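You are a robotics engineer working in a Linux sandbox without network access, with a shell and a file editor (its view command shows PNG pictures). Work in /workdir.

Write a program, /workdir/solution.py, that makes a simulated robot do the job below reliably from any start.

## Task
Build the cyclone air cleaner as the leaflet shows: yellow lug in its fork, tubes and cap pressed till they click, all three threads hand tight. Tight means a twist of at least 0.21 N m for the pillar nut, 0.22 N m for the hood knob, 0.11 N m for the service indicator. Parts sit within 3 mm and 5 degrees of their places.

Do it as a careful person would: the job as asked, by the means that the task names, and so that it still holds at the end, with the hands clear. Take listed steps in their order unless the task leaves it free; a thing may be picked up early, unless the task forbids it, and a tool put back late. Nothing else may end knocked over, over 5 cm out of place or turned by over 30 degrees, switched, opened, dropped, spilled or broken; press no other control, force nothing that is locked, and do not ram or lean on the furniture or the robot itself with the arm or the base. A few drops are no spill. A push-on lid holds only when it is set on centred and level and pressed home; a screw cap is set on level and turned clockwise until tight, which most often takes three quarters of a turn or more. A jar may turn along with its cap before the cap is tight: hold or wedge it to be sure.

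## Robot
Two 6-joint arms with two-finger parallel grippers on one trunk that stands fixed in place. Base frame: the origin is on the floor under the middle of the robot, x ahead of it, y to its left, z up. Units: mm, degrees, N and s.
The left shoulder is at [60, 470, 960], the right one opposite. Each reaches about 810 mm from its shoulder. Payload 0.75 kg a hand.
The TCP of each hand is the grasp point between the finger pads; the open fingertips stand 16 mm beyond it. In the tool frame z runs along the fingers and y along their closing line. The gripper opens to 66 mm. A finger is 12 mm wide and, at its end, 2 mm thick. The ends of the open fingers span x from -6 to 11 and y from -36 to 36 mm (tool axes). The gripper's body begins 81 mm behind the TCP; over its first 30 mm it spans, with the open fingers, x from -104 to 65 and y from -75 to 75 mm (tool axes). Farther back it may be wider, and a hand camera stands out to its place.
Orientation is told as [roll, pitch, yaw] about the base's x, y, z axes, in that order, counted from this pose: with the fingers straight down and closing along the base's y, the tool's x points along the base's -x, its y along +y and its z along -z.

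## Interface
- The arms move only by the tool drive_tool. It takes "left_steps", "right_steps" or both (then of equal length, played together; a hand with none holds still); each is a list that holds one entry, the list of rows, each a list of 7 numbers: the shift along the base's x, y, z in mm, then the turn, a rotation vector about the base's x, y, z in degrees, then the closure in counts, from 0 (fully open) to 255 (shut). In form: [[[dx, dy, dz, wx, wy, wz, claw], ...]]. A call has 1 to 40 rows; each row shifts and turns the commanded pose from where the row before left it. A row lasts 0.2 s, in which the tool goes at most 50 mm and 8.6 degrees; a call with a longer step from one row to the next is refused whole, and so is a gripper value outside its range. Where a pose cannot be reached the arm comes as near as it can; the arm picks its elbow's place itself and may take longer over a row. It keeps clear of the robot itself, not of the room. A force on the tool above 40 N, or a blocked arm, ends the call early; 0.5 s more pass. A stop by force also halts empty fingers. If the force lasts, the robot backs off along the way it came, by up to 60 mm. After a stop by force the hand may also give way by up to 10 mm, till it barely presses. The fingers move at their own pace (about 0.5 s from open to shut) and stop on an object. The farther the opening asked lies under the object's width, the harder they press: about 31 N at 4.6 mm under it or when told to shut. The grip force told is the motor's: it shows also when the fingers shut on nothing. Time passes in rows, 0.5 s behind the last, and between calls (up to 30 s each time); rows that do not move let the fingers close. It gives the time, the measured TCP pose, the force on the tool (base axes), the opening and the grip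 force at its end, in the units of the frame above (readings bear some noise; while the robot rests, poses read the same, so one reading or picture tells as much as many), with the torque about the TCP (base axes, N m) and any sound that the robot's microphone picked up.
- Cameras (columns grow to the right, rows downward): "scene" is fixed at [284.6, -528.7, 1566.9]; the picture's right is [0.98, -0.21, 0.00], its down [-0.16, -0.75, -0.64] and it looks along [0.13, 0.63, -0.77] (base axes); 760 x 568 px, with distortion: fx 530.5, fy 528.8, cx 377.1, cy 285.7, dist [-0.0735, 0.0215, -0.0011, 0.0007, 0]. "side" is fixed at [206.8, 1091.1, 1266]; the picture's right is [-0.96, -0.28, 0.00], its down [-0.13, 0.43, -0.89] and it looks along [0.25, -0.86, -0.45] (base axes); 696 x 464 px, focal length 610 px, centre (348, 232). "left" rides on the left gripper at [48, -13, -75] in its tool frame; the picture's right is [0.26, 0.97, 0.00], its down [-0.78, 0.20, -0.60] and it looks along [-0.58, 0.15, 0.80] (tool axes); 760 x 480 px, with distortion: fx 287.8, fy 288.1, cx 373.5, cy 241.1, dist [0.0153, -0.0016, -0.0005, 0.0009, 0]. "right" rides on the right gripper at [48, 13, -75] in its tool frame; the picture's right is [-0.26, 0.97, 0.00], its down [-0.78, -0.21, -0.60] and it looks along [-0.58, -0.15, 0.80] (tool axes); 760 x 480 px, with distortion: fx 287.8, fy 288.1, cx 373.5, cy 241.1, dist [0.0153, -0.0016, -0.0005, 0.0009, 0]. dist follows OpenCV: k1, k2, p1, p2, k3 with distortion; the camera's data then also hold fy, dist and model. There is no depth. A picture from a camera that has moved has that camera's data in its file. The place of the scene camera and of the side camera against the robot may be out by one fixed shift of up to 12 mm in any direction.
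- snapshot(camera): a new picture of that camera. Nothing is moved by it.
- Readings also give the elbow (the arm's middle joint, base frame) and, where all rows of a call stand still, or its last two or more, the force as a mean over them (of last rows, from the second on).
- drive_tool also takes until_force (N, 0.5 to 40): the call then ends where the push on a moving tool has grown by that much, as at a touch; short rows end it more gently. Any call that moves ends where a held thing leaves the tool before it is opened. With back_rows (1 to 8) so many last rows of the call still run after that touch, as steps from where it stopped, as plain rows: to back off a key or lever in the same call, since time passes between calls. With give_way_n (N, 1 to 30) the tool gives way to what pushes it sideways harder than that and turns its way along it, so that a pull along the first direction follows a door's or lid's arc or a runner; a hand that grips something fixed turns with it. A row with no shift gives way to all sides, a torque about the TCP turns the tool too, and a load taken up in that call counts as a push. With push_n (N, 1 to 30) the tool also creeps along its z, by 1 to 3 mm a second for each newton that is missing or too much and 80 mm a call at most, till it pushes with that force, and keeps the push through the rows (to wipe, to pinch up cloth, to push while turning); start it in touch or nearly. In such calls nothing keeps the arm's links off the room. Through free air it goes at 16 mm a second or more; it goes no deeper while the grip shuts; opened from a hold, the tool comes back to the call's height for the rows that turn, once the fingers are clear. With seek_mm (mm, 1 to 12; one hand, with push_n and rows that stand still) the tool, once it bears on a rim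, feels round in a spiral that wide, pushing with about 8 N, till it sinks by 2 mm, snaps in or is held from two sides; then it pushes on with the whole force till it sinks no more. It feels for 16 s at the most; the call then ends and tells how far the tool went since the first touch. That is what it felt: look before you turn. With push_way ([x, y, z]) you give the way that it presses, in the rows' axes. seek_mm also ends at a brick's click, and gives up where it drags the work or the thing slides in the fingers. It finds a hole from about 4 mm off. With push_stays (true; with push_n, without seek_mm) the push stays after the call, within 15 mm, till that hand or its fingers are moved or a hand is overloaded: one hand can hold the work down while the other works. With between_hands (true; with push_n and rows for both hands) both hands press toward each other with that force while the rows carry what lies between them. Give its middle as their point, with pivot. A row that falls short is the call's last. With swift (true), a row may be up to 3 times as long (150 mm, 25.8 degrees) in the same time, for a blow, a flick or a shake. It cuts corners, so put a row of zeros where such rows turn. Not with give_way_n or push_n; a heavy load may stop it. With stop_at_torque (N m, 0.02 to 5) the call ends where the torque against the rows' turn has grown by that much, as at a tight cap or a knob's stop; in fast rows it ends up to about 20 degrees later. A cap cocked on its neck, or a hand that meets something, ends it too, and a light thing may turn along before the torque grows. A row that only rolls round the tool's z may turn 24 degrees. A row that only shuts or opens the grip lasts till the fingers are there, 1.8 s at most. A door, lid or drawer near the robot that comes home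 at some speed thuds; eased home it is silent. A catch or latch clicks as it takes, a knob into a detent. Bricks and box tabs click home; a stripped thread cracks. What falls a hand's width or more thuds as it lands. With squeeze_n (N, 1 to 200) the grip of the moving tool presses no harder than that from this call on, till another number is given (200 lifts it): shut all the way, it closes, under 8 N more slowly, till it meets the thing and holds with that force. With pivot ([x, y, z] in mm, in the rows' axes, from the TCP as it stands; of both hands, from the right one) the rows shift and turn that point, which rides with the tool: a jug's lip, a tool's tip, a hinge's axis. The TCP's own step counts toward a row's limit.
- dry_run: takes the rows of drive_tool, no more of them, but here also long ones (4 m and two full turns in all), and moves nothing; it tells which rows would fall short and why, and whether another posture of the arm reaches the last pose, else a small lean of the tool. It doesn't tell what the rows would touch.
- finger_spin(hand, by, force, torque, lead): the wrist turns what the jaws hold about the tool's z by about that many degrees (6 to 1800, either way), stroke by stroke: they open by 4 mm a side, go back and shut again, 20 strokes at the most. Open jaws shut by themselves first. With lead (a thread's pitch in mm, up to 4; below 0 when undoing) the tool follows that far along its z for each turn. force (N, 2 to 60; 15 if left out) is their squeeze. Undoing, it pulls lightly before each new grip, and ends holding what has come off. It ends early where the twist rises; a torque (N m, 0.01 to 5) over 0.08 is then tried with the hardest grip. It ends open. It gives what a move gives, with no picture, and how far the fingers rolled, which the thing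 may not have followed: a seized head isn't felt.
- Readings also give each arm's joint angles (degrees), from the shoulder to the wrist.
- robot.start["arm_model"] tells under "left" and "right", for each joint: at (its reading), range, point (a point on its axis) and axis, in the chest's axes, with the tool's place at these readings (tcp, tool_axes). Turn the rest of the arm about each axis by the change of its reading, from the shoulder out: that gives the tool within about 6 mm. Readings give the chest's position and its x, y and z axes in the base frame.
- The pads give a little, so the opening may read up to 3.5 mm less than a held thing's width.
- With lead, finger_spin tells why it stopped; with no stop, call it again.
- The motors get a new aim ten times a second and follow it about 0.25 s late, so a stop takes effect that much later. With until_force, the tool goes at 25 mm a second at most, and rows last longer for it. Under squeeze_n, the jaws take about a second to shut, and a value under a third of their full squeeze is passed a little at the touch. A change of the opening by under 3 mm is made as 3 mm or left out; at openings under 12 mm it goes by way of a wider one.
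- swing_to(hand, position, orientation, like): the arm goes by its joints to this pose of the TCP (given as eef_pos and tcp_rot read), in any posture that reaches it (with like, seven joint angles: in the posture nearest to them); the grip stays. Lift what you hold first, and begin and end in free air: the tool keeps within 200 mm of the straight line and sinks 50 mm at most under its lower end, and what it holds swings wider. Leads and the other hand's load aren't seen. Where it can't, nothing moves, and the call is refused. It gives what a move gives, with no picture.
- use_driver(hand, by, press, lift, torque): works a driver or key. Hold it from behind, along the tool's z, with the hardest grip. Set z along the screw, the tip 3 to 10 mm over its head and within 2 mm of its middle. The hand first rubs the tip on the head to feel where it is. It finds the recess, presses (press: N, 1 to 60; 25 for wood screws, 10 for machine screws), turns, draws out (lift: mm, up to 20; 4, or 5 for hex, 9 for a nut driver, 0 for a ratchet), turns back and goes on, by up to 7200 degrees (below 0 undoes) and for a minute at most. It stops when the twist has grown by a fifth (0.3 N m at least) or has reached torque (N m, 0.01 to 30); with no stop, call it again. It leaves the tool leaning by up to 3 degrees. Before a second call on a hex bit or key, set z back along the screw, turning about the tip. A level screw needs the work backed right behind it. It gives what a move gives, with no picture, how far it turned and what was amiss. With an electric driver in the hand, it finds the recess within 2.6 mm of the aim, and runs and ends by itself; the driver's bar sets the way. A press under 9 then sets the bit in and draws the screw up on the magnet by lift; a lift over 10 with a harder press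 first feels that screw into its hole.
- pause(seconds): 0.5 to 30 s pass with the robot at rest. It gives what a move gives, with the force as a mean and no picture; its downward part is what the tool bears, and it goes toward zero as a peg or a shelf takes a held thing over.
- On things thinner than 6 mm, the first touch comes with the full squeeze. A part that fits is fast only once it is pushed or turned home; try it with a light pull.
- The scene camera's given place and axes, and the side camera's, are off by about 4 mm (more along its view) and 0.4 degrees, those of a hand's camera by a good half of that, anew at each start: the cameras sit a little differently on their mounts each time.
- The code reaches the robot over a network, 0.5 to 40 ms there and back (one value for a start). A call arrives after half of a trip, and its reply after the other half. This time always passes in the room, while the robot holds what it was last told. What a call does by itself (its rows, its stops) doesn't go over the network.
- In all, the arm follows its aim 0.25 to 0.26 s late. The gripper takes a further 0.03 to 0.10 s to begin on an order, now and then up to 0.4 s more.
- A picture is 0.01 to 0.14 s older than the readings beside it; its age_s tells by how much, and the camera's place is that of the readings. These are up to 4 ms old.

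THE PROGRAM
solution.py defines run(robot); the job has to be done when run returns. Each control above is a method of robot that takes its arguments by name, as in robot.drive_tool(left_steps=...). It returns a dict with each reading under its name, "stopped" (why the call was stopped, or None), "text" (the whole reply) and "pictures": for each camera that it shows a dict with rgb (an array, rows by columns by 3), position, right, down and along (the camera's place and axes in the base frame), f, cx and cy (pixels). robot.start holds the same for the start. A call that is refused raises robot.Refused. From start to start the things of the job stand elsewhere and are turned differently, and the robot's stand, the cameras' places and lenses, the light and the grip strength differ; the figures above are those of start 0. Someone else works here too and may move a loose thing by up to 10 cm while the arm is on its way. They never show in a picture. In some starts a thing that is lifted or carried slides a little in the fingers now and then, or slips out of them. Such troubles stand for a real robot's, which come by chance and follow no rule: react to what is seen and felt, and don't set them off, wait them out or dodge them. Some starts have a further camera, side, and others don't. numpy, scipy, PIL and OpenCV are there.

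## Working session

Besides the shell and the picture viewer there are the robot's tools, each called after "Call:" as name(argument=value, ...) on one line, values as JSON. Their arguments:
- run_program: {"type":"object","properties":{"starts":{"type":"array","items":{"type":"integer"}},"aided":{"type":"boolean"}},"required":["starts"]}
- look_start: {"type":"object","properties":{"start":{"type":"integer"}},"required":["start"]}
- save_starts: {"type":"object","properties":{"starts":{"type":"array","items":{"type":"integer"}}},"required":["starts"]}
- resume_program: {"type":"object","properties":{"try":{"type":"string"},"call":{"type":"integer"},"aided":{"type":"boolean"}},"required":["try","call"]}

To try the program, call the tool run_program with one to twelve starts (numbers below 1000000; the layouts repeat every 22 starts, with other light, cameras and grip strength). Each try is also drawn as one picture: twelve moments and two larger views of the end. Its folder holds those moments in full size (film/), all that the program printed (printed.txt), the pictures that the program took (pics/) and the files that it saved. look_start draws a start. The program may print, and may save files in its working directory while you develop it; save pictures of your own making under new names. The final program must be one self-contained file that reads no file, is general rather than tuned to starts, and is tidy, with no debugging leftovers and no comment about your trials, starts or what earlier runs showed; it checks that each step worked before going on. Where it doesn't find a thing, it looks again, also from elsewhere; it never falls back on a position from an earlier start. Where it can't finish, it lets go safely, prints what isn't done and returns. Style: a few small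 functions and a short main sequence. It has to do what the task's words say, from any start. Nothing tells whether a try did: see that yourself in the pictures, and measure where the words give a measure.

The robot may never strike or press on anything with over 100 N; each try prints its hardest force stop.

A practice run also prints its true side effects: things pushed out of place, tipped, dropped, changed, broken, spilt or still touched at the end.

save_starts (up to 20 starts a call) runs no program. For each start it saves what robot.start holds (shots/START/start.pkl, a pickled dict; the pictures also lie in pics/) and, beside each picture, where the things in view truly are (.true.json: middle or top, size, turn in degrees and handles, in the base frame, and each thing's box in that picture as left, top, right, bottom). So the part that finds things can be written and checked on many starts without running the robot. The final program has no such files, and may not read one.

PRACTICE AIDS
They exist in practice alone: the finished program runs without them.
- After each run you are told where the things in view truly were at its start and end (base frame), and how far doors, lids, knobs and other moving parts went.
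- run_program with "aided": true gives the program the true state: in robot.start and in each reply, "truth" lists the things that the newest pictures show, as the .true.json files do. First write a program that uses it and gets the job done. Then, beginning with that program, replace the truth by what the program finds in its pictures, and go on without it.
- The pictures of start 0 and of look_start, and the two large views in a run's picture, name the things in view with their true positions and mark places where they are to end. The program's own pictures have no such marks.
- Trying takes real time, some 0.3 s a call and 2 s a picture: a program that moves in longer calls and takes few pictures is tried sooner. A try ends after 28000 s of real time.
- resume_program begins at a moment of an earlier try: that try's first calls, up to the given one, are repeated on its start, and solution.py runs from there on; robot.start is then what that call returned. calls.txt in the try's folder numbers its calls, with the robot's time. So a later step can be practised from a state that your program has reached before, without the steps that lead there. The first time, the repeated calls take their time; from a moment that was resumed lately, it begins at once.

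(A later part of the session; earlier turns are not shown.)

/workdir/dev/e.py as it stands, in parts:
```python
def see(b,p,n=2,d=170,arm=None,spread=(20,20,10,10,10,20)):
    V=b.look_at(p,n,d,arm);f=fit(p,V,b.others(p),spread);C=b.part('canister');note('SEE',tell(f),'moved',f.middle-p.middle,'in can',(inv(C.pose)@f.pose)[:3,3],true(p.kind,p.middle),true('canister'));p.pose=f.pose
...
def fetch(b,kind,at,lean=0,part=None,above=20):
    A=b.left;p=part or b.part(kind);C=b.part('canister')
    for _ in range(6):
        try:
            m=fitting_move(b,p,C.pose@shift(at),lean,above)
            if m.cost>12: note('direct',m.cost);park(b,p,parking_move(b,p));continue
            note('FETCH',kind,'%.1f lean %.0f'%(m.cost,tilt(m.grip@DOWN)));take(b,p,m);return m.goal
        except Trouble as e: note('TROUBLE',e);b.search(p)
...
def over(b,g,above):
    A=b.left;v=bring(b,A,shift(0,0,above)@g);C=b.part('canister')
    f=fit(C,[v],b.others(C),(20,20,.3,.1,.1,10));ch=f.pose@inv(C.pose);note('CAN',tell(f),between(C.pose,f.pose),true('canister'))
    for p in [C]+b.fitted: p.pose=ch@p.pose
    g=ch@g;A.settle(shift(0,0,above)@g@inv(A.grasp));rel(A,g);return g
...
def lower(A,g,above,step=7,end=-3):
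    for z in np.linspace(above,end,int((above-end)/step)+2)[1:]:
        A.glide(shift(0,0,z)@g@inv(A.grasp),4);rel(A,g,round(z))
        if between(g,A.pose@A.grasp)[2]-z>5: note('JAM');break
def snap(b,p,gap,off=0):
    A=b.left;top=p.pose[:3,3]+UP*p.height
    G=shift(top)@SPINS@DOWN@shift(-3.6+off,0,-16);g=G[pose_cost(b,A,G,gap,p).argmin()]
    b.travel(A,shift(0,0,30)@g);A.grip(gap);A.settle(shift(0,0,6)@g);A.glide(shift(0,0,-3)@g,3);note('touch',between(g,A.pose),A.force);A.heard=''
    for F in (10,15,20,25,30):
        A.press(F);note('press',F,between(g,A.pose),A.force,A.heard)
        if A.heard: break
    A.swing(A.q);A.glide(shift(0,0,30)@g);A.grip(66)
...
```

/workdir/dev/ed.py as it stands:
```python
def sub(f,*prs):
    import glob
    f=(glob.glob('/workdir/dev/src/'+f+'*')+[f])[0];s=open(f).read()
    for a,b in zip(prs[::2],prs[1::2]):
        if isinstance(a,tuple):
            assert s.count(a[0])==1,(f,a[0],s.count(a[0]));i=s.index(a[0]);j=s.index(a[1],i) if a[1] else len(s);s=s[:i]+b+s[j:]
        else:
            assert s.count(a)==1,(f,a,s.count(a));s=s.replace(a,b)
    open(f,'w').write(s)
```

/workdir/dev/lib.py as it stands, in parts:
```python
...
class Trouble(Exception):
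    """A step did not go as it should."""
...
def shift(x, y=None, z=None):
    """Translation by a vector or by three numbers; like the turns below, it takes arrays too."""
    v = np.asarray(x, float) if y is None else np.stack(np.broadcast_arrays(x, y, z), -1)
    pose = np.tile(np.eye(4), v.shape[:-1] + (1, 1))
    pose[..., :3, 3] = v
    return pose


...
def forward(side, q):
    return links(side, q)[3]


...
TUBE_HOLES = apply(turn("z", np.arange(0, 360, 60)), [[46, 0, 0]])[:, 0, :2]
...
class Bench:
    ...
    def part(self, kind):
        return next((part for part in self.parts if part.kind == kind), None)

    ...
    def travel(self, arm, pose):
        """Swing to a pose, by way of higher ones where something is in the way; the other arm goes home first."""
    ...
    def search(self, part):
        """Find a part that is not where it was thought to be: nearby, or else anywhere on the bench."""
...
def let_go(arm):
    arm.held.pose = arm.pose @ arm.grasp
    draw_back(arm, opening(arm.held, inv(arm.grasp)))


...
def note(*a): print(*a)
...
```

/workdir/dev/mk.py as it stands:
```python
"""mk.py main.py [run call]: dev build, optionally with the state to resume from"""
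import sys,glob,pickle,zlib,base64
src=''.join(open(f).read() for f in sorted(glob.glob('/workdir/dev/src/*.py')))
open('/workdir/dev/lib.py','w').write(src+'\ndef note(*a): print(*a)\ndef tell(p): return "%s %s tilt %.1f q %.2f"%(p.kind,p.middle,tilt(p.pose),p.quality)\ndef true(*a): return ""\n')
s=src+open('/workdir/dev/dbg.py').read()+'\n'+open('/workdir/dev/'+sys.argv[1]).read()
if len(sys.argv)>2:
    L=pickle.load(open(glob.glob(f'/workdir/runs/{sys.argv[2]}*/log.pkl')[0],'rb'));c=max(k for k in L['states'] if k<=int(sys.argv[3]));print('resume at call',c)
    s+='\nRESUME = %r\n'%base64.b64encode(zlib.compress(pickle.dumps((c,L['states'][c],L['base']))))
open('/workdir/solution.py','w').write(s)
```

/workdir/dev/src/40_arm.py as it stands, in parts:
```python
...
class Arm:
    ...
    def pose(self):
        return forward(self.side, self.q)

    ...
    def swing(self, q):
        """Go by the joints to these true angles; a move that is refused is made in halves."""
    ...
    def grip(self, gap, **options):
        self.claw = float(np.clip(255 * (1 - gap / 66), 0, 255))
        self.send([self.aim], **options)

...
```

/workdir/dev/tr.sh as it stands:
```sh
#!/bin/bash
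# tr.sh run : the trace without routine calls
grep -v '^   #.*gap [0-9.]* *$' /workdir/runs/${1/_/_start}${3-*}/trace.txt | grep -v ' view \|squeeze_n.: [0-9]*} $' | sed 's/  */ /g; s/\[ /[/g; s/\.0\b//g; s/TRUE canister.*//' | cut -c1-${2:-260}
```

Call:
resume_program(try="022_start0", call=803, aided=true)

```text
start 0: the program ran to its end; ended at 1186 s after 191 calls; force stops 0; side effects: none; picture: runs/026_start0/film.png
truly, at the start (base frame, mm): cleaner canister middle [602.0, 262.0, 794.0], turned 57.0 degrees; safety element middle [514.0, 507.0, 769.0], turned -169.0 degrees; main element middle [487.0, 630.0, 782.0], turned 91.0 degrees; sealing washer middle [394.0, -118.0, 765.0], turned -81.0 degrees; cyclone head middle [647.0, 532.0, 786.0], turned -97.0 degrees; rain hood middle [607.0, -1.0, 758.0], turned -87.0 degrees; pillar nut middle [621.0, -179.0, 751.0], turned -130.0 degrees; hood knob middle [505.0, -251.0, 751.0], turned 6.0 degrees; service indicator middle [330.0, -194.0, 754.0], turned 91.0 degrees; transit cap middle [397.0, -257.0, 747.0], turned 86.0 degrees; swirl tube middle [346.0, 214.0, 752.0], turned -68.0 degrees; swirl tube middle [409.0, 343.0, 752.0], turned -57.0 degrees; swirl tube middle [366.0, 115.0, 752.0], turned 45.0 degrees; swirl tube middle [346.0, 328.0, 752.0], turned -101.0 degrees; swirl tube middle [422.0, 236.0, 753.0], turned 178.0 degrees; swirl tube middle [394.0, 286.0, 753.0], turned 44.0 degrees
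truly, at the end (base frame, mm): cleaner canister middle [540.0, 310.0, 794.0], turned 55.0 degrees; main element middle [537.0, 310.0, 790.0], turned 44.0 degrees; sealing washer middle [537.0, 311.0, 834.0], turned 67.0 degrees; cyclone head middle [654.0, 511.0, 786.0], turned -108.0 degrees; rain hood middle [607.0, -1.0, 758.0], turned -87.0 degrees; pillar nut middle [537.0, 311.0, 890.0], turned -169.0 degrees; hood knob middle [505.0, -251.0, 751.0], turned 6.0 degrees; service indicator middle [330.0, -194.0, 754.0], turned 91.0 degrees; transit cap middle [600.0, 402.0, 798.0], turned -32.0 degrees; swirl tube middle [514.0, 366.0, 835.0], turned -133.0 degrees; swirl tube middle [409.0, 343.0, 752.0], turned -57.0 degrees; swirl tube middle [480.0, 319.0, 836.0], turned -86.0 degrees; swirl tube middle [346.0, 328.0, 752.0], turned -101.0 degrees; swirl tube middle [402.0, 235.0, 752.0], turned -170.0 degrees; swirl tube middle [562.0, 352.0, 837.0], turned 78.0 degrees
```

```bash
cd /workdir/dev; head -40 /workdir/runs/026*/trace.txt | sed 's/  */ /g' | cut -c1-250
```

```text
FETCH head 1.5 lean 10
 #804 978s swing l p [637.5 552.5 946. ] F [-7. -1. -2.] Mz 0.02 gap 66.0 
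 #806 view 0
hover head [650.7 534.6 784.4] tilt 0.2 yaw -96.2 q 0.43 moved [-0.3 -0.1 0.5] TRUE head [647.0, 532.0, 786.0] yaw -97.0 tilt 0
 #807 980s drive l 1 [0. 0. 0.] p [637.5 552.7 946.5] F [-5. -1. -1.] Mz 0.0 gap 36.9 
 #808 981s drive l 4 [ 8. -14.7 -107.1] p [644.6 540. 844.6] F [ 2. -1. 0.] Mz -0.02 gap 36.9 
 #809 982s drive l 3 [ 3. -3.9 -24.5] p [645.3 537.3 817.9] F [-2. -0. 1.] Mz -0.02 gap 36.9 
 #810 983s drive l 1 [10.3 1. 28.6] p [651.5 537.1 823.7] F [-0. -1. -3.] Mz 0.0 gap 36.9 
 #811 984s drive l 1 [-5.1 -0.4 -6.2] p [648.2 536.6 821.7] F [ 8. 1. -1.] Mz 0.01 gap 36.9 
 #812 985s drive l 1 [0. 0. 0.] p [647. 536.7 822. ] F [ 1. 0. -0.] Mz 0.04 gap 25.4 {'squeeze_n': 200} 
gap 25.4 grasp off [ 1.6 -1.8 -1.3 0.2 0.1 0.3]
 #813 986s drive l 4 [-4.3 -0.9 56.7] p [644.2 534.4 870. ] F [ 0. 0. -2.] Mz 0.02 gap 25.4 
 #814 987s swing l p [644.6 534.1 915.4] F [4. 1. 1.] Mz -0.01 gap 0.0 {'stopped': 'stopped (left hand): the held thing left the tool; the commanded pose is now the measured one', 'stopped (left hand)': 'the held thing left the tool; the commanded po
 #815 990s swing l p [ 503. 326.1 1160. ] F [-0. -0. -2.] Mz 0.0 gap 0.0 
 #816 991s swing l p [ 535.3 309.5 1065.7] F [-1. 0. -0.] Mz -0.01 gap 0.0 
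 #818 view 1
in hand q 0.05 0.04 [ 0.1 0. 0. -0. -0. -0. ] [-2.6 0.1 2.7 0. -0.9 0.1] head [ 535.8 317.4 1027.4] tilt 0.7 yaw 59.3 q 0.05 TRUE head [654.0, 511.0, 786.0] yaw -108.0 tilt 0
CAN canister [539.6 314.8 792.9] tilt 0.3 yaw 59.2 q 0.00 [0. 0. 0. 0. 0. 0.] TRUE canister [540.0, 310.0, 794.0] yaw 55.0 tilt 0
 #819 993s drive l 2 [ 2.9 -1.7 -19.7] p [ 540.9 306.1 1032.9] F [ 7. -2. 2.] Mz 0.02 gap 0.0 
 #820 994s drive l 1 [-0.2 -0.6 -0.1] p [ 540.9 306.1 1030.8] F [ 8. -2. 1.] Mz 0.04 gap 0.0 
 rel [ 1.4 0.1 131.4 0. -0.2 -0.2] F [ 7.8 -2.4 1.4]
 #821 995s drive l 3 [ 0. -0.6 -8.9] p [ 540.6 306.1 1022.6] F [ 7. -3. 2.] Mz -0.01 gap 0.0 
 rel 122 [ 1.1 0.2 123.2 0. -0.2 -0.1] F [ 6.9 -2.9 2.4]
 #822 996s drive l 3 [ 0. -0.6 -9.1] p [ 539.6 306.2 1013.2] F [ 7. -3. 2.] Mz 0.02 gap 0.0 
 rel 113 [ -0.3 0.4 113.8 0.1 0. 0.4] F [ 6.7 -3. 2.1]
 #823 998s drive l 3 [ 0.3 -0.4 -9. ] p [ 538.8 304.9 1004.3] F [ 6. -2. 1.] Mz 0.01 gap 0.0 
 rel 105 [ -0.8 -1.6 104.9 -0.4 -0.1 -0. ] F [ 6. -2.1 1.1]
 #824 999s drive l 3 [ 2.3 0.5 -25.9] p [540.5 305.4 992.3] F [ 1. -1. 0.] Mz 0.0 gap 0.0 
 rel 96 [ 0.4 -0.4 92.9 0.1 0.1 -0.2] F [ 1.1 -0.9 0.3]
 #825 1000s drive l 2 [-1.2 0.7 8.4] p [540.2 305.6 986.1] F [ 6. -2. 2.] Mz 0.02 gap 0.0 
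 rel 87 [ 0.3 -0.1 86.7 0.1 0. 0.1] F [ 6.3 -2.4 1.6]
 #826 1001s drive l 3 [ 0.2 -0. -8.8] p [540. 305.7 977.6] F [ 6. -3. 2.] Mz 0.01 gap 0.0 
 rel 78 [ 0.1 0. 78.2 0.1 0. 0.1] F [ 6.2 -3.2 1.6]
 #827 1002s drive l 3 [ 0.3 -0.1 -8.4] p [540.6 305.4 970.6] F [ 6. -1. 0.] Mz 0.01 gap 0.0 
 rel 69 [ 0.9 -0.4 71.2 0. -0.2 -0. ] F [ 5.6 -1.4 0.4]
 #828 1003s drive l 3 [ 0.1 0.1 -9.3] p [540.7 305.6 961.8] F [ 5. -2. 1.] Mz 0.01 gap 0.0 
 rel 60 [ 1.2 -0.2 62.4 -0. -0.3 -0.1] F [ 5.3 -1.7 1.4]
 #829 1004s drive l 3 [ -0. -0.1 -27.5] p [540.2 305.5 958.5] F [ 0. -1. 16.] Mz 0.01 gap 0.0 
 rel 52 [ 1.1 -0.7 59.1 -0.3 -0.5 0. ] F [ 0.5 -1.2 16.5]
JAM
```

```bash
cd /workdir/dev; export OMP_NUM_THREADS=1 OPENBLAS_NUM_THREADS=1; python rv.py 026 0 1
```

```text
(no output)
```

```bash
cd /workdir/dev; head -16 /workdir/runs/024*/trace.txt | sed 's/  */ /g' | cut -c1-200; grep -A8 '^#814' /workdir/runs/026*/texts.txt | cut -c1-400 | head -30; ./tr.sh 026 200 | sed -n 20,90p
```

```text
FETCH head 1.5 lean 10
 #804 978s swing l p [637.1 552.8 946.3] F [-7. -1. -2.] Mz 0.02 gap 66.0 
 #806 view 0
hover head [650.6 534.6 784.3] tilt 0.3 yaw -96.3 q 0.43 moved [-0.3 -0. 0.4] TRUE head [647.0, 532.0, 786.0] yaw -97.0 tilt 0
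 #807 980s drive l 1 [0. 0. 0.] p [637.2 552.9 946.4] F [-6. -1. -1.] Mz -0.01 gap 36.9 
 #808 981s drive l 4 [ 8. -14.7 -107.1] p [644.4 540.3 844.9] F [1. 1. 1.] Mz -0.06 gap 36.9 
 #809 982s drive l 3 [ 3. -3.9 -24.6] p [644.2 536.9 815.2] F [-6. -0. 1.] Mz -0.02 gap 36.9 
 #810 983s drive l 1 [10.4 1.3 28.7] p [653. 537.8 825.4] F [ 6. 1. -2.] Mz -0.05 gap 36.9 
 #811 984s drive l 1 [-4.8 -0.8 -6. ] p [649. 536.7 821.7] F [ 8. 1. -1.] Mz 0.0 gap 36.9 
 #812 985s drive l 1 [0. 0. 0.] p [648.4 536.6 821.7] F [ 7. 1. -0.] Mz 0.01 gap 25.4 {'squeeze_n': 200} 
gap 25.4 grasp off [ 0.2 -0.3 -1.8 -0.1 -0.2 -0.1]
 #813 986s drive l 4 [-3.2 -0.6 57.1] p [645.2 534.7 870.8] F [ 0. 0. -2.] Mz 0.02 gap 25.4 
 #814 987s swing l p [644.6 534.1 915.5] F [-2. -0. -3.] Mz 0.01 gap 25.4 
#815 swing_to REFUSED it found no way there; nothing moved
Traceback (most recent call last):
 File "solution.py", line 1242, in run
#814 time: 987.2
left_eef_pos: [644.6, 534.1, 915.4]
left_tcp_rot: [1.3, 10.4, 123.6]
left_wrist_force: [3.5, 0.8, 1.1]
left_moment: [-0.01, 0.08, -0.01]
left_finger_gap: 0.0
left_grasp_force: 24.5
left_joint angles: [-9.7, 53.8, 0.0, 31.9, 10.1, 91.2, 114.3]
left_elbow: [332.8, 516.1, 1088.9]
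hover tube [393.6 287. 752.4] tilt 90.3 yaw -37.9 q 0.58 moved [-0.2 -0.7 0. ] TRUE tube [394, 286, 753] yaw 44 tilt 90
gap 25.4 grasp off [-0.6 -0.5 -0.7 -0.2 -0. -0.1]
#850 swing_to REFUSED it found no way there; nothing moved
refused [23.1 -1.8 120.8 15.6 46.1 163.7] [-9.7 32.1 61.9 75.8 98.6 -98.5]
in hand q 0.23 0.23 [0.8 -0. -0. 0. -0. -0.1] [0.9 -0.1 -0.2 0. -0. -0.2] tube [564.6 353.3 982.7] tilt 1.3 yaw -101 q 0.23 TRUE tube [564, 350, 985] yaw 78 tilt 1
CAN canister [539.6 314.8 792.9] tilt 0.3 yaw 59.2 q 0.00 [0. 0. 0. 0. 0. 0.] 
 rel [-0.8 0.3 16.7 -0.1 0.2 0.2] F [5.6 0.5 -0.8]
 rel 14 [-0.2 -0.2 14.6 -0. 0.1 0.2] F [-3.8 -0.6 0.3]
 rel 10 [0.9 0.5 11.1 0.2 -0.1 -0. ] F [-3.8 -0.2 0.8]
 rel 7 [-0.6 0.2 6. 0.1 0. -0.2] F [0.7 0.4 0.6]
 rel 4 [-1. -0.3 2.5 0. 0.2 -0.2] F [0. 1.1 0.6]
 rel 0 [0.9 1. -1. -0.3 0.1 0.3] F [1.6 0.6 0.9]
 rel -3 [-0.5 0.5 -4.2 0.1 0.4 0. ] F [-1.3 0.1 0.6]
 #865 1045s drive l 1 [0. 0. 0.] p [564.7 363.1 943.7] F [-1. -0. 1.] Mz -0.04 gap 38.4 {'heard': 'thud'}
SEE tube [560.6 360.5 932.1] tilt 10.2 yaw -100.8 q 0.20 moved [-2.6 5.3 7.5] in can [53.5 6.3 170.8] TRUE tube [562, 352, 837] yaw 78 tilt 0 
touch [0.2 -0. -3. 0. -0.1 0.1] [1.6 -0.9 0.8]
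press 10 [0.1 0.1 -3.9 0.1 0.1 0.2] [0.8 -0. 1. ] 
press 15 [-1.7 0.4 -11.2 0.3 1.2 0.1] [-3.5 0.8 -0.6] 
press 20 [-3.5 0.7 -20.6 0.6 2.4 0.1] [-1.1 0.1 0.4] 
press 25 [-5.4 1. -33. 0.9 3.9 0.1] [1.1 -0.1 1.1] 
press 30 [-7.6 1.6 -49.2 1.4 5.9 0.1] [-0.7 0.3 0.8] 
SEE tube [557.4 359.1 932.4] tilt 5.8 yaw -97.5 q 0.12 moved [-3.2 -1.4 0.3] in can [47.5 9.7 170.8] TRUE tube [562, 352, 837] yaw 78 tilt 0 
FETCH tube 4.6 lean 75
hover tube [346.4 214.7 751.1] tilt 91.3 yaw -152.5 q 0.46 moved [0.2 -0.8 0.2] TRUE tube [346, 214, 752] yaw -68 tilt 90
gap 23.9 grasp off [-0.5 0.5 0.2 0.1 0.3 0. ]
in hand q 0.45 0.48 [0. 0.4 -0.1 0. 0.4 0. ] [0.4 0.5 -0.4 0. 0.9 0. ] tube [519.3 354.7 978. ] tilt 1 yaw 29.4 q 0.45 TRUE tube [518, 352, 980] yaw -128 tilt 2
CAN canister [539.6 317.6 792.9] tilt 0.2 yaw 56 q 0.40 [0. 2.8 -0. 0. -0. -3.3] 
 rel [0.6 -0.3 17.1 0.5 0.1 -0.4] F [1.8 -1.5 -1.8]
 rel 14 [-0.5 1.2 14. 0.2 0.1 0. ] F [0.2 0. 1.2]
 rel 10 [0.4 1. 11.2 0.3 -0.3 0. ] F [1.5 0.2 1.6]
 rel 7 [0.5 0.5 7.5 0.5 0. -0.2] F [-0.2 0.6 0.1]
 rel 4 [0.1 0.5 2.5 -0.2 0. 0.2] F [0.4 -1.3 0.8]
 rel 0 [-0.3 0.1 1.1 0.1 0. -0.2] F [-0.7 -0.9 0.9]
 rel -3 [-0.4 0.7 -2.4 0.4 0.1 -0.1] F [0.3 0.3 0.9]
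 #917 1102s drive l 1 [0. 0. 0.] p [508.2 356.7 934.8] F [0. -0. 1.] Mz -0.05 gap 38.1 {'heard': 'thud'}
SEE tube [518.9 360.5 915.2] tilt 11.5 yaw 27.4 q 0.21 moved [-0.7 0.7 -11.4] in can [19.7 43.7 153.7] TRUE tube [514, 366, 835] yaw -133 tilt 32 
touch [0.3 -1. -5.5 -0.1 0.1 0.3] [0.8 0.4 1.9]
press 10 [0.1 -0.9 -6. -0. 0.2 0.3] [0.2 -0.2 1. ] 
press 15 [-1.8 -0.4 -12.1 0.2 1.1 0.3] [-1.4 0.6 0.4] 
press 20 [-3.9 0.2 -20.3 0.5 2.1 0.3] [-0.2 -0.1 1.2] 
press 25 [-6.2 0.8 -30.4 0.8 3.5 0.3] [0.6 -0.2 1.1] 
press 30 [-10. 1.7 -44.4 1.3 5.2 0.3] [0.8 -0.1 1.3] 
SEE tube [517.9 367.7 915.8] tilt 17.6 yaw 17.6 q 0.16 moved [-0.9 7.2 0.6] in can [30.3 53.1 155. ] TRUE tube [514, 366, 835] yaw -133 tilt 32 
FETCH tube 3.5 lean 75
hover tube [367.4 117.1 751.3] tilt 90.5 yaw -27.8 q 0.56 moved [0.9 -0.2 0.1] TRUE tube [366, 115, 752] yaw 45 tilt 90
gap 23.9 grasp off [3.2 -0. 1. -0. 0.7 0.2]
in hand q 0.58 0.59 [-1.9 0.4 -0.4 0. -0.1 0.1] [-1.9 0.5 -0.6 0. -0.2 0. ] tube [495.3 319.3 978.9] tilt 1 yaw 65.7 q 0.58 TRUE tube [494, 317, 981] yaw -92 tilt 1
CAN canister [536.6 317.3 792.9] tilt 0.2 yaw 57.8 q 0.39 [-3. -0.3 0. -0. -0. 1.8] 
 rel [0.2 -0.5 16.1 -0.1 -0.1 -0.1] F [-2.4 2.5 0.2]
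 rel 14 [-0.2 0.8 13.3 0.3 0.2 0.1] F [1.1 -0.7 0.4]
 rel 10 [0.2 0.9 9.3 -0.1 -0.1 -0.1] F [0.5 -0.7 0.7]
 rel 7 [-0.2 0.6 6.7 0.1 0.2 -0.1] F [-2.2 3.1 0.2]
 rel 4 [-0.4 0.4 5.9 -0.1 0. 0. ] F [-2.4 2.2 -0.1]
 rel 0 [0.6 -0.9 -0.6 -0.1 -0.4 0.2] F [-2.6 1.3 0.9]
 rel -3 [-0.6 0.5 -4.1 0. 0. -0.1] F [-0.5 -0.1 0.8]
SEE tube [493.5 326. 931.8] tilt 13.1 yaw 66.2 q 0.16 moved [3. 6. 6.7] in can [-12.8 45.3 170.4] TRUE tube [480, 319, 836] yaw -86 tilt 28 
touch [-0.4 -0.7 -3.5 -0.1 -0.1 -0.1] [0.1 -0.7 1.3]
press 10 [-0.8 -0.5 -4.4 -0. 0. -0. ] [1. -0.3 1.3] 
press 15 [-1.9 -0.1 -7.6 0.1 0.5 -0. ] [0.1 -0. 0.9] 
press 20 [-4.4 0.6 -14.1 0.4 1.4 -0.1] [0.8 -0. 1.3] 
press 25 [-7.3 1.8 -25.3 0.9 2.8 -0.1] [-0.1 0.1 1. ] 
press 30 [-11. 2.8 -39.9 1.5 4.6 -0.1] [-0.2 0.1 0.8] 
SEE tube [489.6 330.2 939.9] tilt 16.2 yaw 69.1 q 0.16 moved [-3.9 4.2 8.1] in can [-12.3 52.8 178.7] TRUE tube [480, 319, 836] yaw -86 tilt 28 
```

View /workdir/v/a.png

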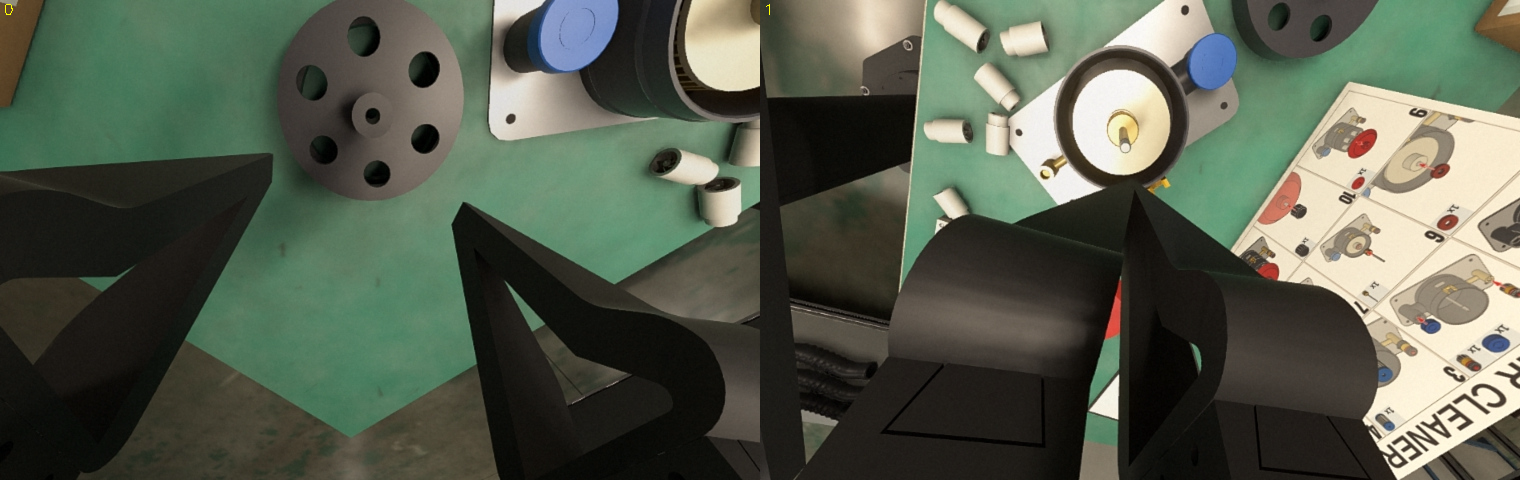

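```bash
cd /workdir/dev; export OMP_NUM_THREADS=1 OPENBLAS_NUM_THREADS=1; python - <<'E'
from ed import sub
sub('40', '''            self.swing((self.q + q) / 2)
            self.swing(q)

''','''            self.swing((self.q + q) / 2)
            self.swing(q)
        if self.held and self.gap < 12:
            lost, self.held, self.load, self.aim = self.held, None, 0, self.read
            lost.pose = self.pose @ self.grasp
            raise Trouble(f"the {lost.kind} slipped out of the fingers")

''')
E
cat > m1.py <<'E'
def main(b):
    A=b.left;C=b.part('canister');n=b.part('nut');n.pose=C.pose@shift(0,0,96.5);b.fitted.append(n)
    for _ in range(3):
        try: g=over(b,fetch(b,'head',(0,0,78),30,above=131),131);break
        except Trouble as e: note('TROUBLE',e);A.grip(66);b.search(b.part('head'))
    lower(A,g,131,9,-10);let_go(A);H=b.part('head');see(b,H,d=220);b.fitted.append(H)
    z=(inv(C.pose)@H.pose)[2,3]
    if z>90: return
    for at,t in list(zip(TUBE_HOLES,[p for p in b.parts if p.kind=='tube']))[:3]:
        g=over(b,fetch(b,'tube',(inv(C.pose)@H.pose@shift(*at,36))[:3,3],90,t),17);lower(A,g,17,4);let_go(A);see(b,t,1);b.fitted.append(t)
        snap(b,t,21);see(b,t,2)
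    b.travel(A,forward(A.side,A.home))
E
cat e3.py m1.py > e.py; python mk.py e.py 022 999
```

```text
resume at call 803
```

Call:
resume_program(try="022_start0", call=803, aided=true)

```text
start 0: the program ran to its end; ended at 1210 s after 221 calls; force stops 0; side effects: none; picture: runs/027_start0/film.png
truly, at the start (base frame, mm): cleaner canister middle [602.0, 262.0, 794.0], turned 57.0 degrees; safety element middle [514.0, 507.0, 769.0], turned -169.0 degrees; main element middle [487.0, 630.0, 782.0], turned 91.0 degrees; sealing washer middle [394.0, -118.0, 765.0], turned -81.0 degrees; cyclone head middle [647.0, 532.0, 786.0], turned -97.0 degrees; rain hood middle [607.0, -1.0, 758.0], turned -87.0 degrees; pillar nut middle [621.0, -179.0, 751.0], turned -130.0 degrees; hood knob middle [505.0, -251.0, 751.0], turned 6.0 degrees; service indicator middle [330.0, -194.0, 754.0], turned 91.0 degrees; transit cap middle [397.0, -257.0, 747.0], turned 86.0 degrees; swirl tube middle [346.0, 214.0, 752.0], turned -68.0 degrees; swirl tube middle [409.0, 343.0, 752.0], turned -57.0 degrees; swirl tube middle [366.0, 115.0, 752.0], turned 45.0 degrees; swirl tube middle [346.0, 328.0, 752.0], turned -101.0 degrees; swirl tube middle [422.0, 236.0, 753.0], turned 178.0 degrees; swirl tube middle [394.0, 286.0, 753.0], turned 44.0 degrees
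truly, at the end (base frame, mm): cleaner canister middle [537.0, 310.0, 794.0], turned 55.0 degrees; main element middle [535.0, 310.0, 790.0], turned 44.0 degrees; sealing washer middle [534.0, 311.0, 834.0], turned 67.0 degrees; cyclone head middle [539.0, 309.0, 864.0], turned 54.0 degrees; rain hood middle [607.0, -1.0, 758.0], turned -87.0 degrees; pillar nut middle [535.0, 311.0, 890.0], turned -169.0 degrees; hood knob middle [505.0, -251.0, 751.0], turned 6.0 degrees; service indicator middle [330.0, -194.0, 754.0], turned 91.0 degrees; transit cap middle [597.0, 402.0, 798.0], turned -32.0 degrees; swirl tube middle [515.0, 355.0, 878.0], turned 140.0 degrees; swirl tube middle [409.0, 343.0, 752.0], turned -57.0 degrees; swirl tube middle [463.0, 463.0, 752.0], turned -128.0 degrees; swirl tube middle [346.0, 328.0, 752.0], turned -101.0 degrees; swirl tube middle [399.0, 235.0, 752.0], turned -170.0 degrees; swirl tube middle [716.0, 379.0, 752.0], turned 64.0 degrees
```

```bash
cd /workdir/dev; ./tr.sh 027 200 | head -90
```

```text
FETCH head 1.5 lean 10
hover head [650.6 534.6 784.3] tilt 0.3 yaw -96.3 q 0.43 moved [-0.4 -0. 0.4] TRUE head [647, 532, 786] yaw -97 tilt 0
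gap 25.4 grasp off [-2. 2.1 -1.1 -0.4 -0.2 0.2]
#818 swing_to REFUSED it found no way there; nothing moved
refused [-9.7 52.2 30.4 10.2 91.4 114.2] [21.7 25.4 30.5 -10.2 115.8 -65.6]
#819 swing_to REFUSED it found no way there; nothing moved
refused [-9.7 52.2 30.4 10.2 91.4 114.2] [6. 39.1 30.4 -0.1 103.6 24.3]
#822 swing_to REFUSED it found no way there; nothing moved
refused [6. 39.1 30.4 -0.1 103.6 24.3] [21.7 25.4 30.5 -10.2 115.8 -65.6]
in hand q 0.55 0.57 [-0.1 0.6 0.7 -0.1 -0.2 0. ] [-0.1 0.7 1. -0.2 -0.1 0.1] head [537.5 318.3 1025.5] tilt 0.9 yaw 58.9 q 0.55 TRUE head [540, 313, 1027] yaw 59 tilt 1
CAN canister [539.6 314.8 792.9] tilt 0.3 yaw 59.2 q 0.00 [0. 0. 0. 0. 0. 0.] 
 rel [0.5 -0. 130.3 0.1 0.1 -0.3] F [7.3 -2.9 0.8]
 rel 122 [-0.3 0.1 121.9 0.1 0.1 0.2] F [7.7 -3.3 0.7]
 rel 113 [0.6 -0.3 114. 0. -0.1 0.1] F [7.3 -2.6 0.3]
 rel 105 [0.1 0.1 103.3 0.1 0.1 0.1] F [6.5 -2.4 -0.4]
 rel 96 [-0.2 0.1 94.4 0.2 0.1 -0.1] F [7.3 -3.3 0. ]
 rel 87 [0. 0.1 86.6 0.1 0.1 0. ] F [5.2 -2.2 -0.1]
 rel 78 [-0.6 -1.7 78.5 -0.4 0.1 -0.2] F [6. -2.5 -0.5]
 rel 69 [-0.6 -0.1 66.4 0.1 0.2 0.3] F [0.9 -0.8 0.1]
 rel 60 [-0.4 -0.3 61.7 -0. -0. -0.3] F [4.8 -2.6 -1.3]
 rel 52 [-0.8 -0.3 50.7 0.1 0.3 -0.2] F [-0.5 -1. 0.4]
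 rel 43 [-0.7 -0.7 42. 0. 0.2 -0.1] F [0. -0.8 0.8]
 rel 34 [-0.5 -0.8 34.8 -0. 0.1 0. ] F [-0.1 -0.2 -0.2]
 rel 25 [-0.8 -0.4 23.1 -0.1 0.1 -0. ] F [-1.3 -1.8 0. ]
 rel 16 [-0.7 -0.6 15.5 -0.1 0.2 -0.1] F [-0.7 -0.9 0.3]
 rel 8 [-0.7 -0.1 8.9 0.1 0. 0.1] F [-2. -0.4 4.2]
 rel -1 [-0.6 -0.4 6.3 0.2 -0.2 0.2] F [-8.1 1.1 13.9]
JAM
SEE head [539. 313.7 868.7] tilt 2.5 yaw 60.2 q 0.64 moved [-0.1 -0.7 -0.5] in can [-1.6 -2. 83.8] TRUE head [542, 308, 871] yaw 60 tilt 3 
FETCH tube 6.4 lean 75
hover tube [393.6 287. 752.3] tilt 90.4 yaw -34.5 q 0.57 moved [-0.3 -0.7 -0.1] TRUE tube [394, 286, 753] yaw 44 tilt 90
gap 25.4 grasp off [-1.3 -0.9 -0.8 -0.2 -0.4 -0.3]
#865 swing_to REFUSED it found no way there; nothing moved
refused [23.2 -2.3 121.2 16. 45.6 163.7] [-8.6 41.7 53.8 73.5 106.6 -102.7]
in hand q 0.34 0.34 [1.7 0.4 -0.1 -0. 0. 0. ] [1.8 0.4 -0.3 0. 0.1 -0.1] tube [564.2 352.1 933.5] tilt 1.4 yaw -111 q 0.34 TRUE tube [563, 349, 936] yaw 69 tilt 1
CAN canister [539.6 314.8 792.9] tilt 0.3 yaw 59.2 q 0.00 [0. 0. 0. 0. 0. 0.] 
 rel [0.7 -0. 16.7 0.2 0.1 0.1] F [0.2 0.4 -1.5]
 rel 14 [-0.7 -1.3 13.5 -0.1 -0. -0.1] F [0.8 0.6 0.1]
 rel 10 [-0.4 0.4 9.3 -0.2 0.4 0.2] F [-4.3 -1.1 1.3]
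 rel 7 [1. 0.3 6.5 0. 0.1 0.3] F [-4.9 0. 0.8]
 rel 4 [1.2 -0. 3.6 0.1 -0.5 -0.1] F [1.4 0.8 1.3]
 rel 0 [0.4 0.1 1.6 0.1 -0.2 -0. ] F [1.7 0.2 1.8]
 rel -3 [0.9 -0.1 0.6 -0.7 0. 0.3] F [-4.2 0.5 8.2]
SEE tube [564.2 352.4 880. ] tilt 7.6 yaw -110.5 q 0.49 moved [1. -1.2 -2.1] in can [43.9 -4.8 118.5] TRUE tube [562, 351, 885] yaw 68 tilt 3 
touch [0.4 1.4 -2. 0.4 -0.4 -0.1] [-0.3 -0.3 1.4]
press 10 [-0.1 1. -4.7 0.5 -0.1 -0.2] [-2.3 0.4 0.3] 
press 15 [-0.6 0.4 -6.9 0.5 0.2 -0.3] [-0.3 -0.4 2.5] 
press 20 [-1.7 0.2 -7.8 0.5 0.4 -0.1] [-1. 0.7 9.8] 
press 25 [-2. 0.8 -8.9 0.6 0.5 -0.1] [0.9 0. 14.9] 
press 30 [-2. 0.9 -9.1 0.6 0.5 -0.1] [0.6 0.4 18.6] 
SEE tube [562.4 355.7 883.4] tilt 3.3 yaw -109.8 q 0.45 moved [-1.8 3.3 3.3] in can [46.7 0.1 121.7] TRUE tube [562, 352, 885] yaw 84 tilt 3 
FETCH tube 3.9 lean 75
hover tube [346.4 214.9 751.1] tilt 91.1 yaw -151.5 q 0.46 moved [0.2 -0.6 0.2] TRUE tube [346, 214, 752] yaw -68 tilt 90
gap 23.9 grasp off [-0.2 0.3 0.8 -0.2 -0. 0. ]
in hand q 0.48 0.55 [-0.2 0.4 -0.2 -0. 0.2 -0. ] [0.4 0.5 -0.8 0. 0.8 0. ] tube [517.5 353.3 930. ] tilt 1.4 yaw -80.9 q 0.55 TRUE tube [518, 351, 932] yaw 121 tilt 2
CAN canister [536.7 313.7 792.9] tilt 0.3 yaw 55.6 q 0.47 [-2.8 -1.1 0. -0. -0. -3.7] 
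 rel [-0.3 -0.6 18. -0.5 -0. -0. ] F [-2.6 -0.8 0.5]
 rel 14 [0.1 -0.6 14.3 -0.3 -0.2 -0.1] F [-3. 0.9 0.8]
 rel 10 [-0. -0.7 11.3 -0.1 0.1 -0. ] F [-2.8 -0.2 2. ]
 rel 7 [0.7 -0.5 10.9 -0.1 0.1 -0. ] F [-6.1 0.3 7.1]
 rel 4 [-0. 1.3 2.6 0.2 -0.3 0.1] F [1.2 0.5 0.8]
 rel 0 [0.6 1.2 0.8 0.2 0.1 0.2] F [-5.7 0.1 5. ]
 rel -3 [0.8 0.8 0.2 -0.3 -0.5 -0.1] F [-6.3 1.1 9.5]
SEE tube [514.5 355.9 878.4] tilt 1.4 yaw -84.5 q 0.48 moved [-2.1 1.4 -1.7] in can [21.4 42.4 116.5] TRUE tube [516, 353, 883] yaw 119 tilt 3 
touch [1.1 -0. -1.6 -0. -0.1 0. ] [0.9 -0.7 5. ]
press 10 [1.3 -0. -1.8 -0.1 -0.1 0. ] [-0.4 -0.1 4.2] 
press 15 [1.3 0.1 -1.9 -0. -0.1 0. ] [1.8 -0.1 6.6] 
press 20 [1.3 0.5 -2.2 0.1 -0.2 -0. ] [1.1 0.4 8.4] 
press 25 [-0.8 1.2 -12. 0.5 0.9 0. ] [0.5 -0.3 3.3] 
press 30 [-1.2 0.1 -12.9 0.6 1. -0.1] [-1.4 -0.3 16. ] 
SEE tube [515.5 358.6 876.4] tilt 1.2 yaw -84.6 q 0.58 moved [0.9 2.7 -2. ] in can [24.6 43.5 114.5] TRUE tube [515, 355, 878] yaw 140 tilt 0 
FETCH tube 3.6 lean 75
hover tube [367.6 117.5 751.3] tilt 90.5 yaw -28 q 0.57 moved [1.1 0.2 0.1] TRUE tube [366, 115, 752] yaw 45 tilt 90
gap 24.2 grasp off [0.5 0.1 0.1 0.2 0.1 -0.4]
in hand q 0.59 0.60 [-1. 0.4 -0.4 0. 0.1 0.1] [-0.8 0.4 -0.7 0. 0.3 0.2] tube [492.4 312.7 931.5] tilt 1 yaw 65.2 q 0.59 TRUE tube [491, 310, 933] yaw -93 tilt 1
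CAN canister [535.7 313.2 792.9] tilt 0.2 yaw 56.2 q 0.33 [-1. -0.5 0. 0. -0. 0.6] 
 rel [0.1 -0.2 16.7 0. -0. -0.1] F [-0.5 0.6 0.2]
 rel 14 [0.3 0.1 13.8 -0. -0.2 0. ] F [-0.1 -0.5 0.8]
 rel 10 [-0. -0.2 11.8 -0.2 0.1 -0. ] F [-1.4 0.4 1.3]
 rel 7 [-0.2 0.2 7.7 -0.1 0.2 -0. ] F [-1.2 1.1 1.1]
 rel 4 [0.2 0.1 6.9 0.4 -0. -0.2] F [-3.8 2.2 7.7]
 rel 0 [1.1 -0.2 7.1 0.6 -0.3 0. ] F [-5.3 1.5 12.1]
JAM
 #997 1180s drive l 1 [0. 0. 0.] p [484. 303.5 896. ] F [-0. 0. 0.] Mz 0.01 gap 38.1 {'heard': 'thud'}
SEE tube [489.7 314.2 888.6] tilt 16.7 yaw 65.3 q 0.16 moved [-1. 0.4 1.4] in can [-21.1 44.1 127.5] TRUE tube [515, 355, 878] yaw 140 tilt 0 
touch [0. 1.3 -4.9 -0. 0.1 0. ] [0.1 0.2 2.2]
press 10 [-0. 1.6 -5.3 -0. 0.1 0. ] [0.3 -0.1 0.8] 
press 15 [-2.1 2.3 -10.6 0.2 0.7 0. ] [-0.9 0.4 0.6] 
press 20 [-5.1 3.6 -16.9 0.5 1.6 0. ] [0.3 -0.6 1.5] 
press 25 [-8. 4.2 -26. 0.9 2.7 -0. ] [0.5 -0.4 0.8] 
```

```bash
cd /workdir/dev; export OMP_NUM_THREADS=1 OPENBLAS_NUM_THREADS=1; grep -n 'heard\| view ' /workdir/runs/027*/trace.txt | sed 's/  */ /g' | cut -c1-150; python rv.py 027 2:head-:110 5:tube-:60 6:tube-:40 7:tube-:40 8:tube:40 10:head-:110 11:head-:100 12:head-:100 13:head-:100
```

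```text
3: #806 view 0
28: #827 view 1
69: #850 view 2
72: #854 view 3
77: #858 view 4
91: #870 view 5
119: #890 view 6
147: #912 view 7
150: #916 view 8
156: #921 view 9
169: #933 view 10
192: #948 view 11
220: #970 view 12
223: #974 view 13
228: #978 view 14
239: #988 view 15
257: #997 1180s drive l 1 [0. 0. 0.] p [484. 303.5 896. ] F [-0. 0. 0.] Mz 0.01 gap 38.1 {'heard': 'thud'}
263: #1004 view 16
285: #1020 view 17
287: #1023 view 18
```

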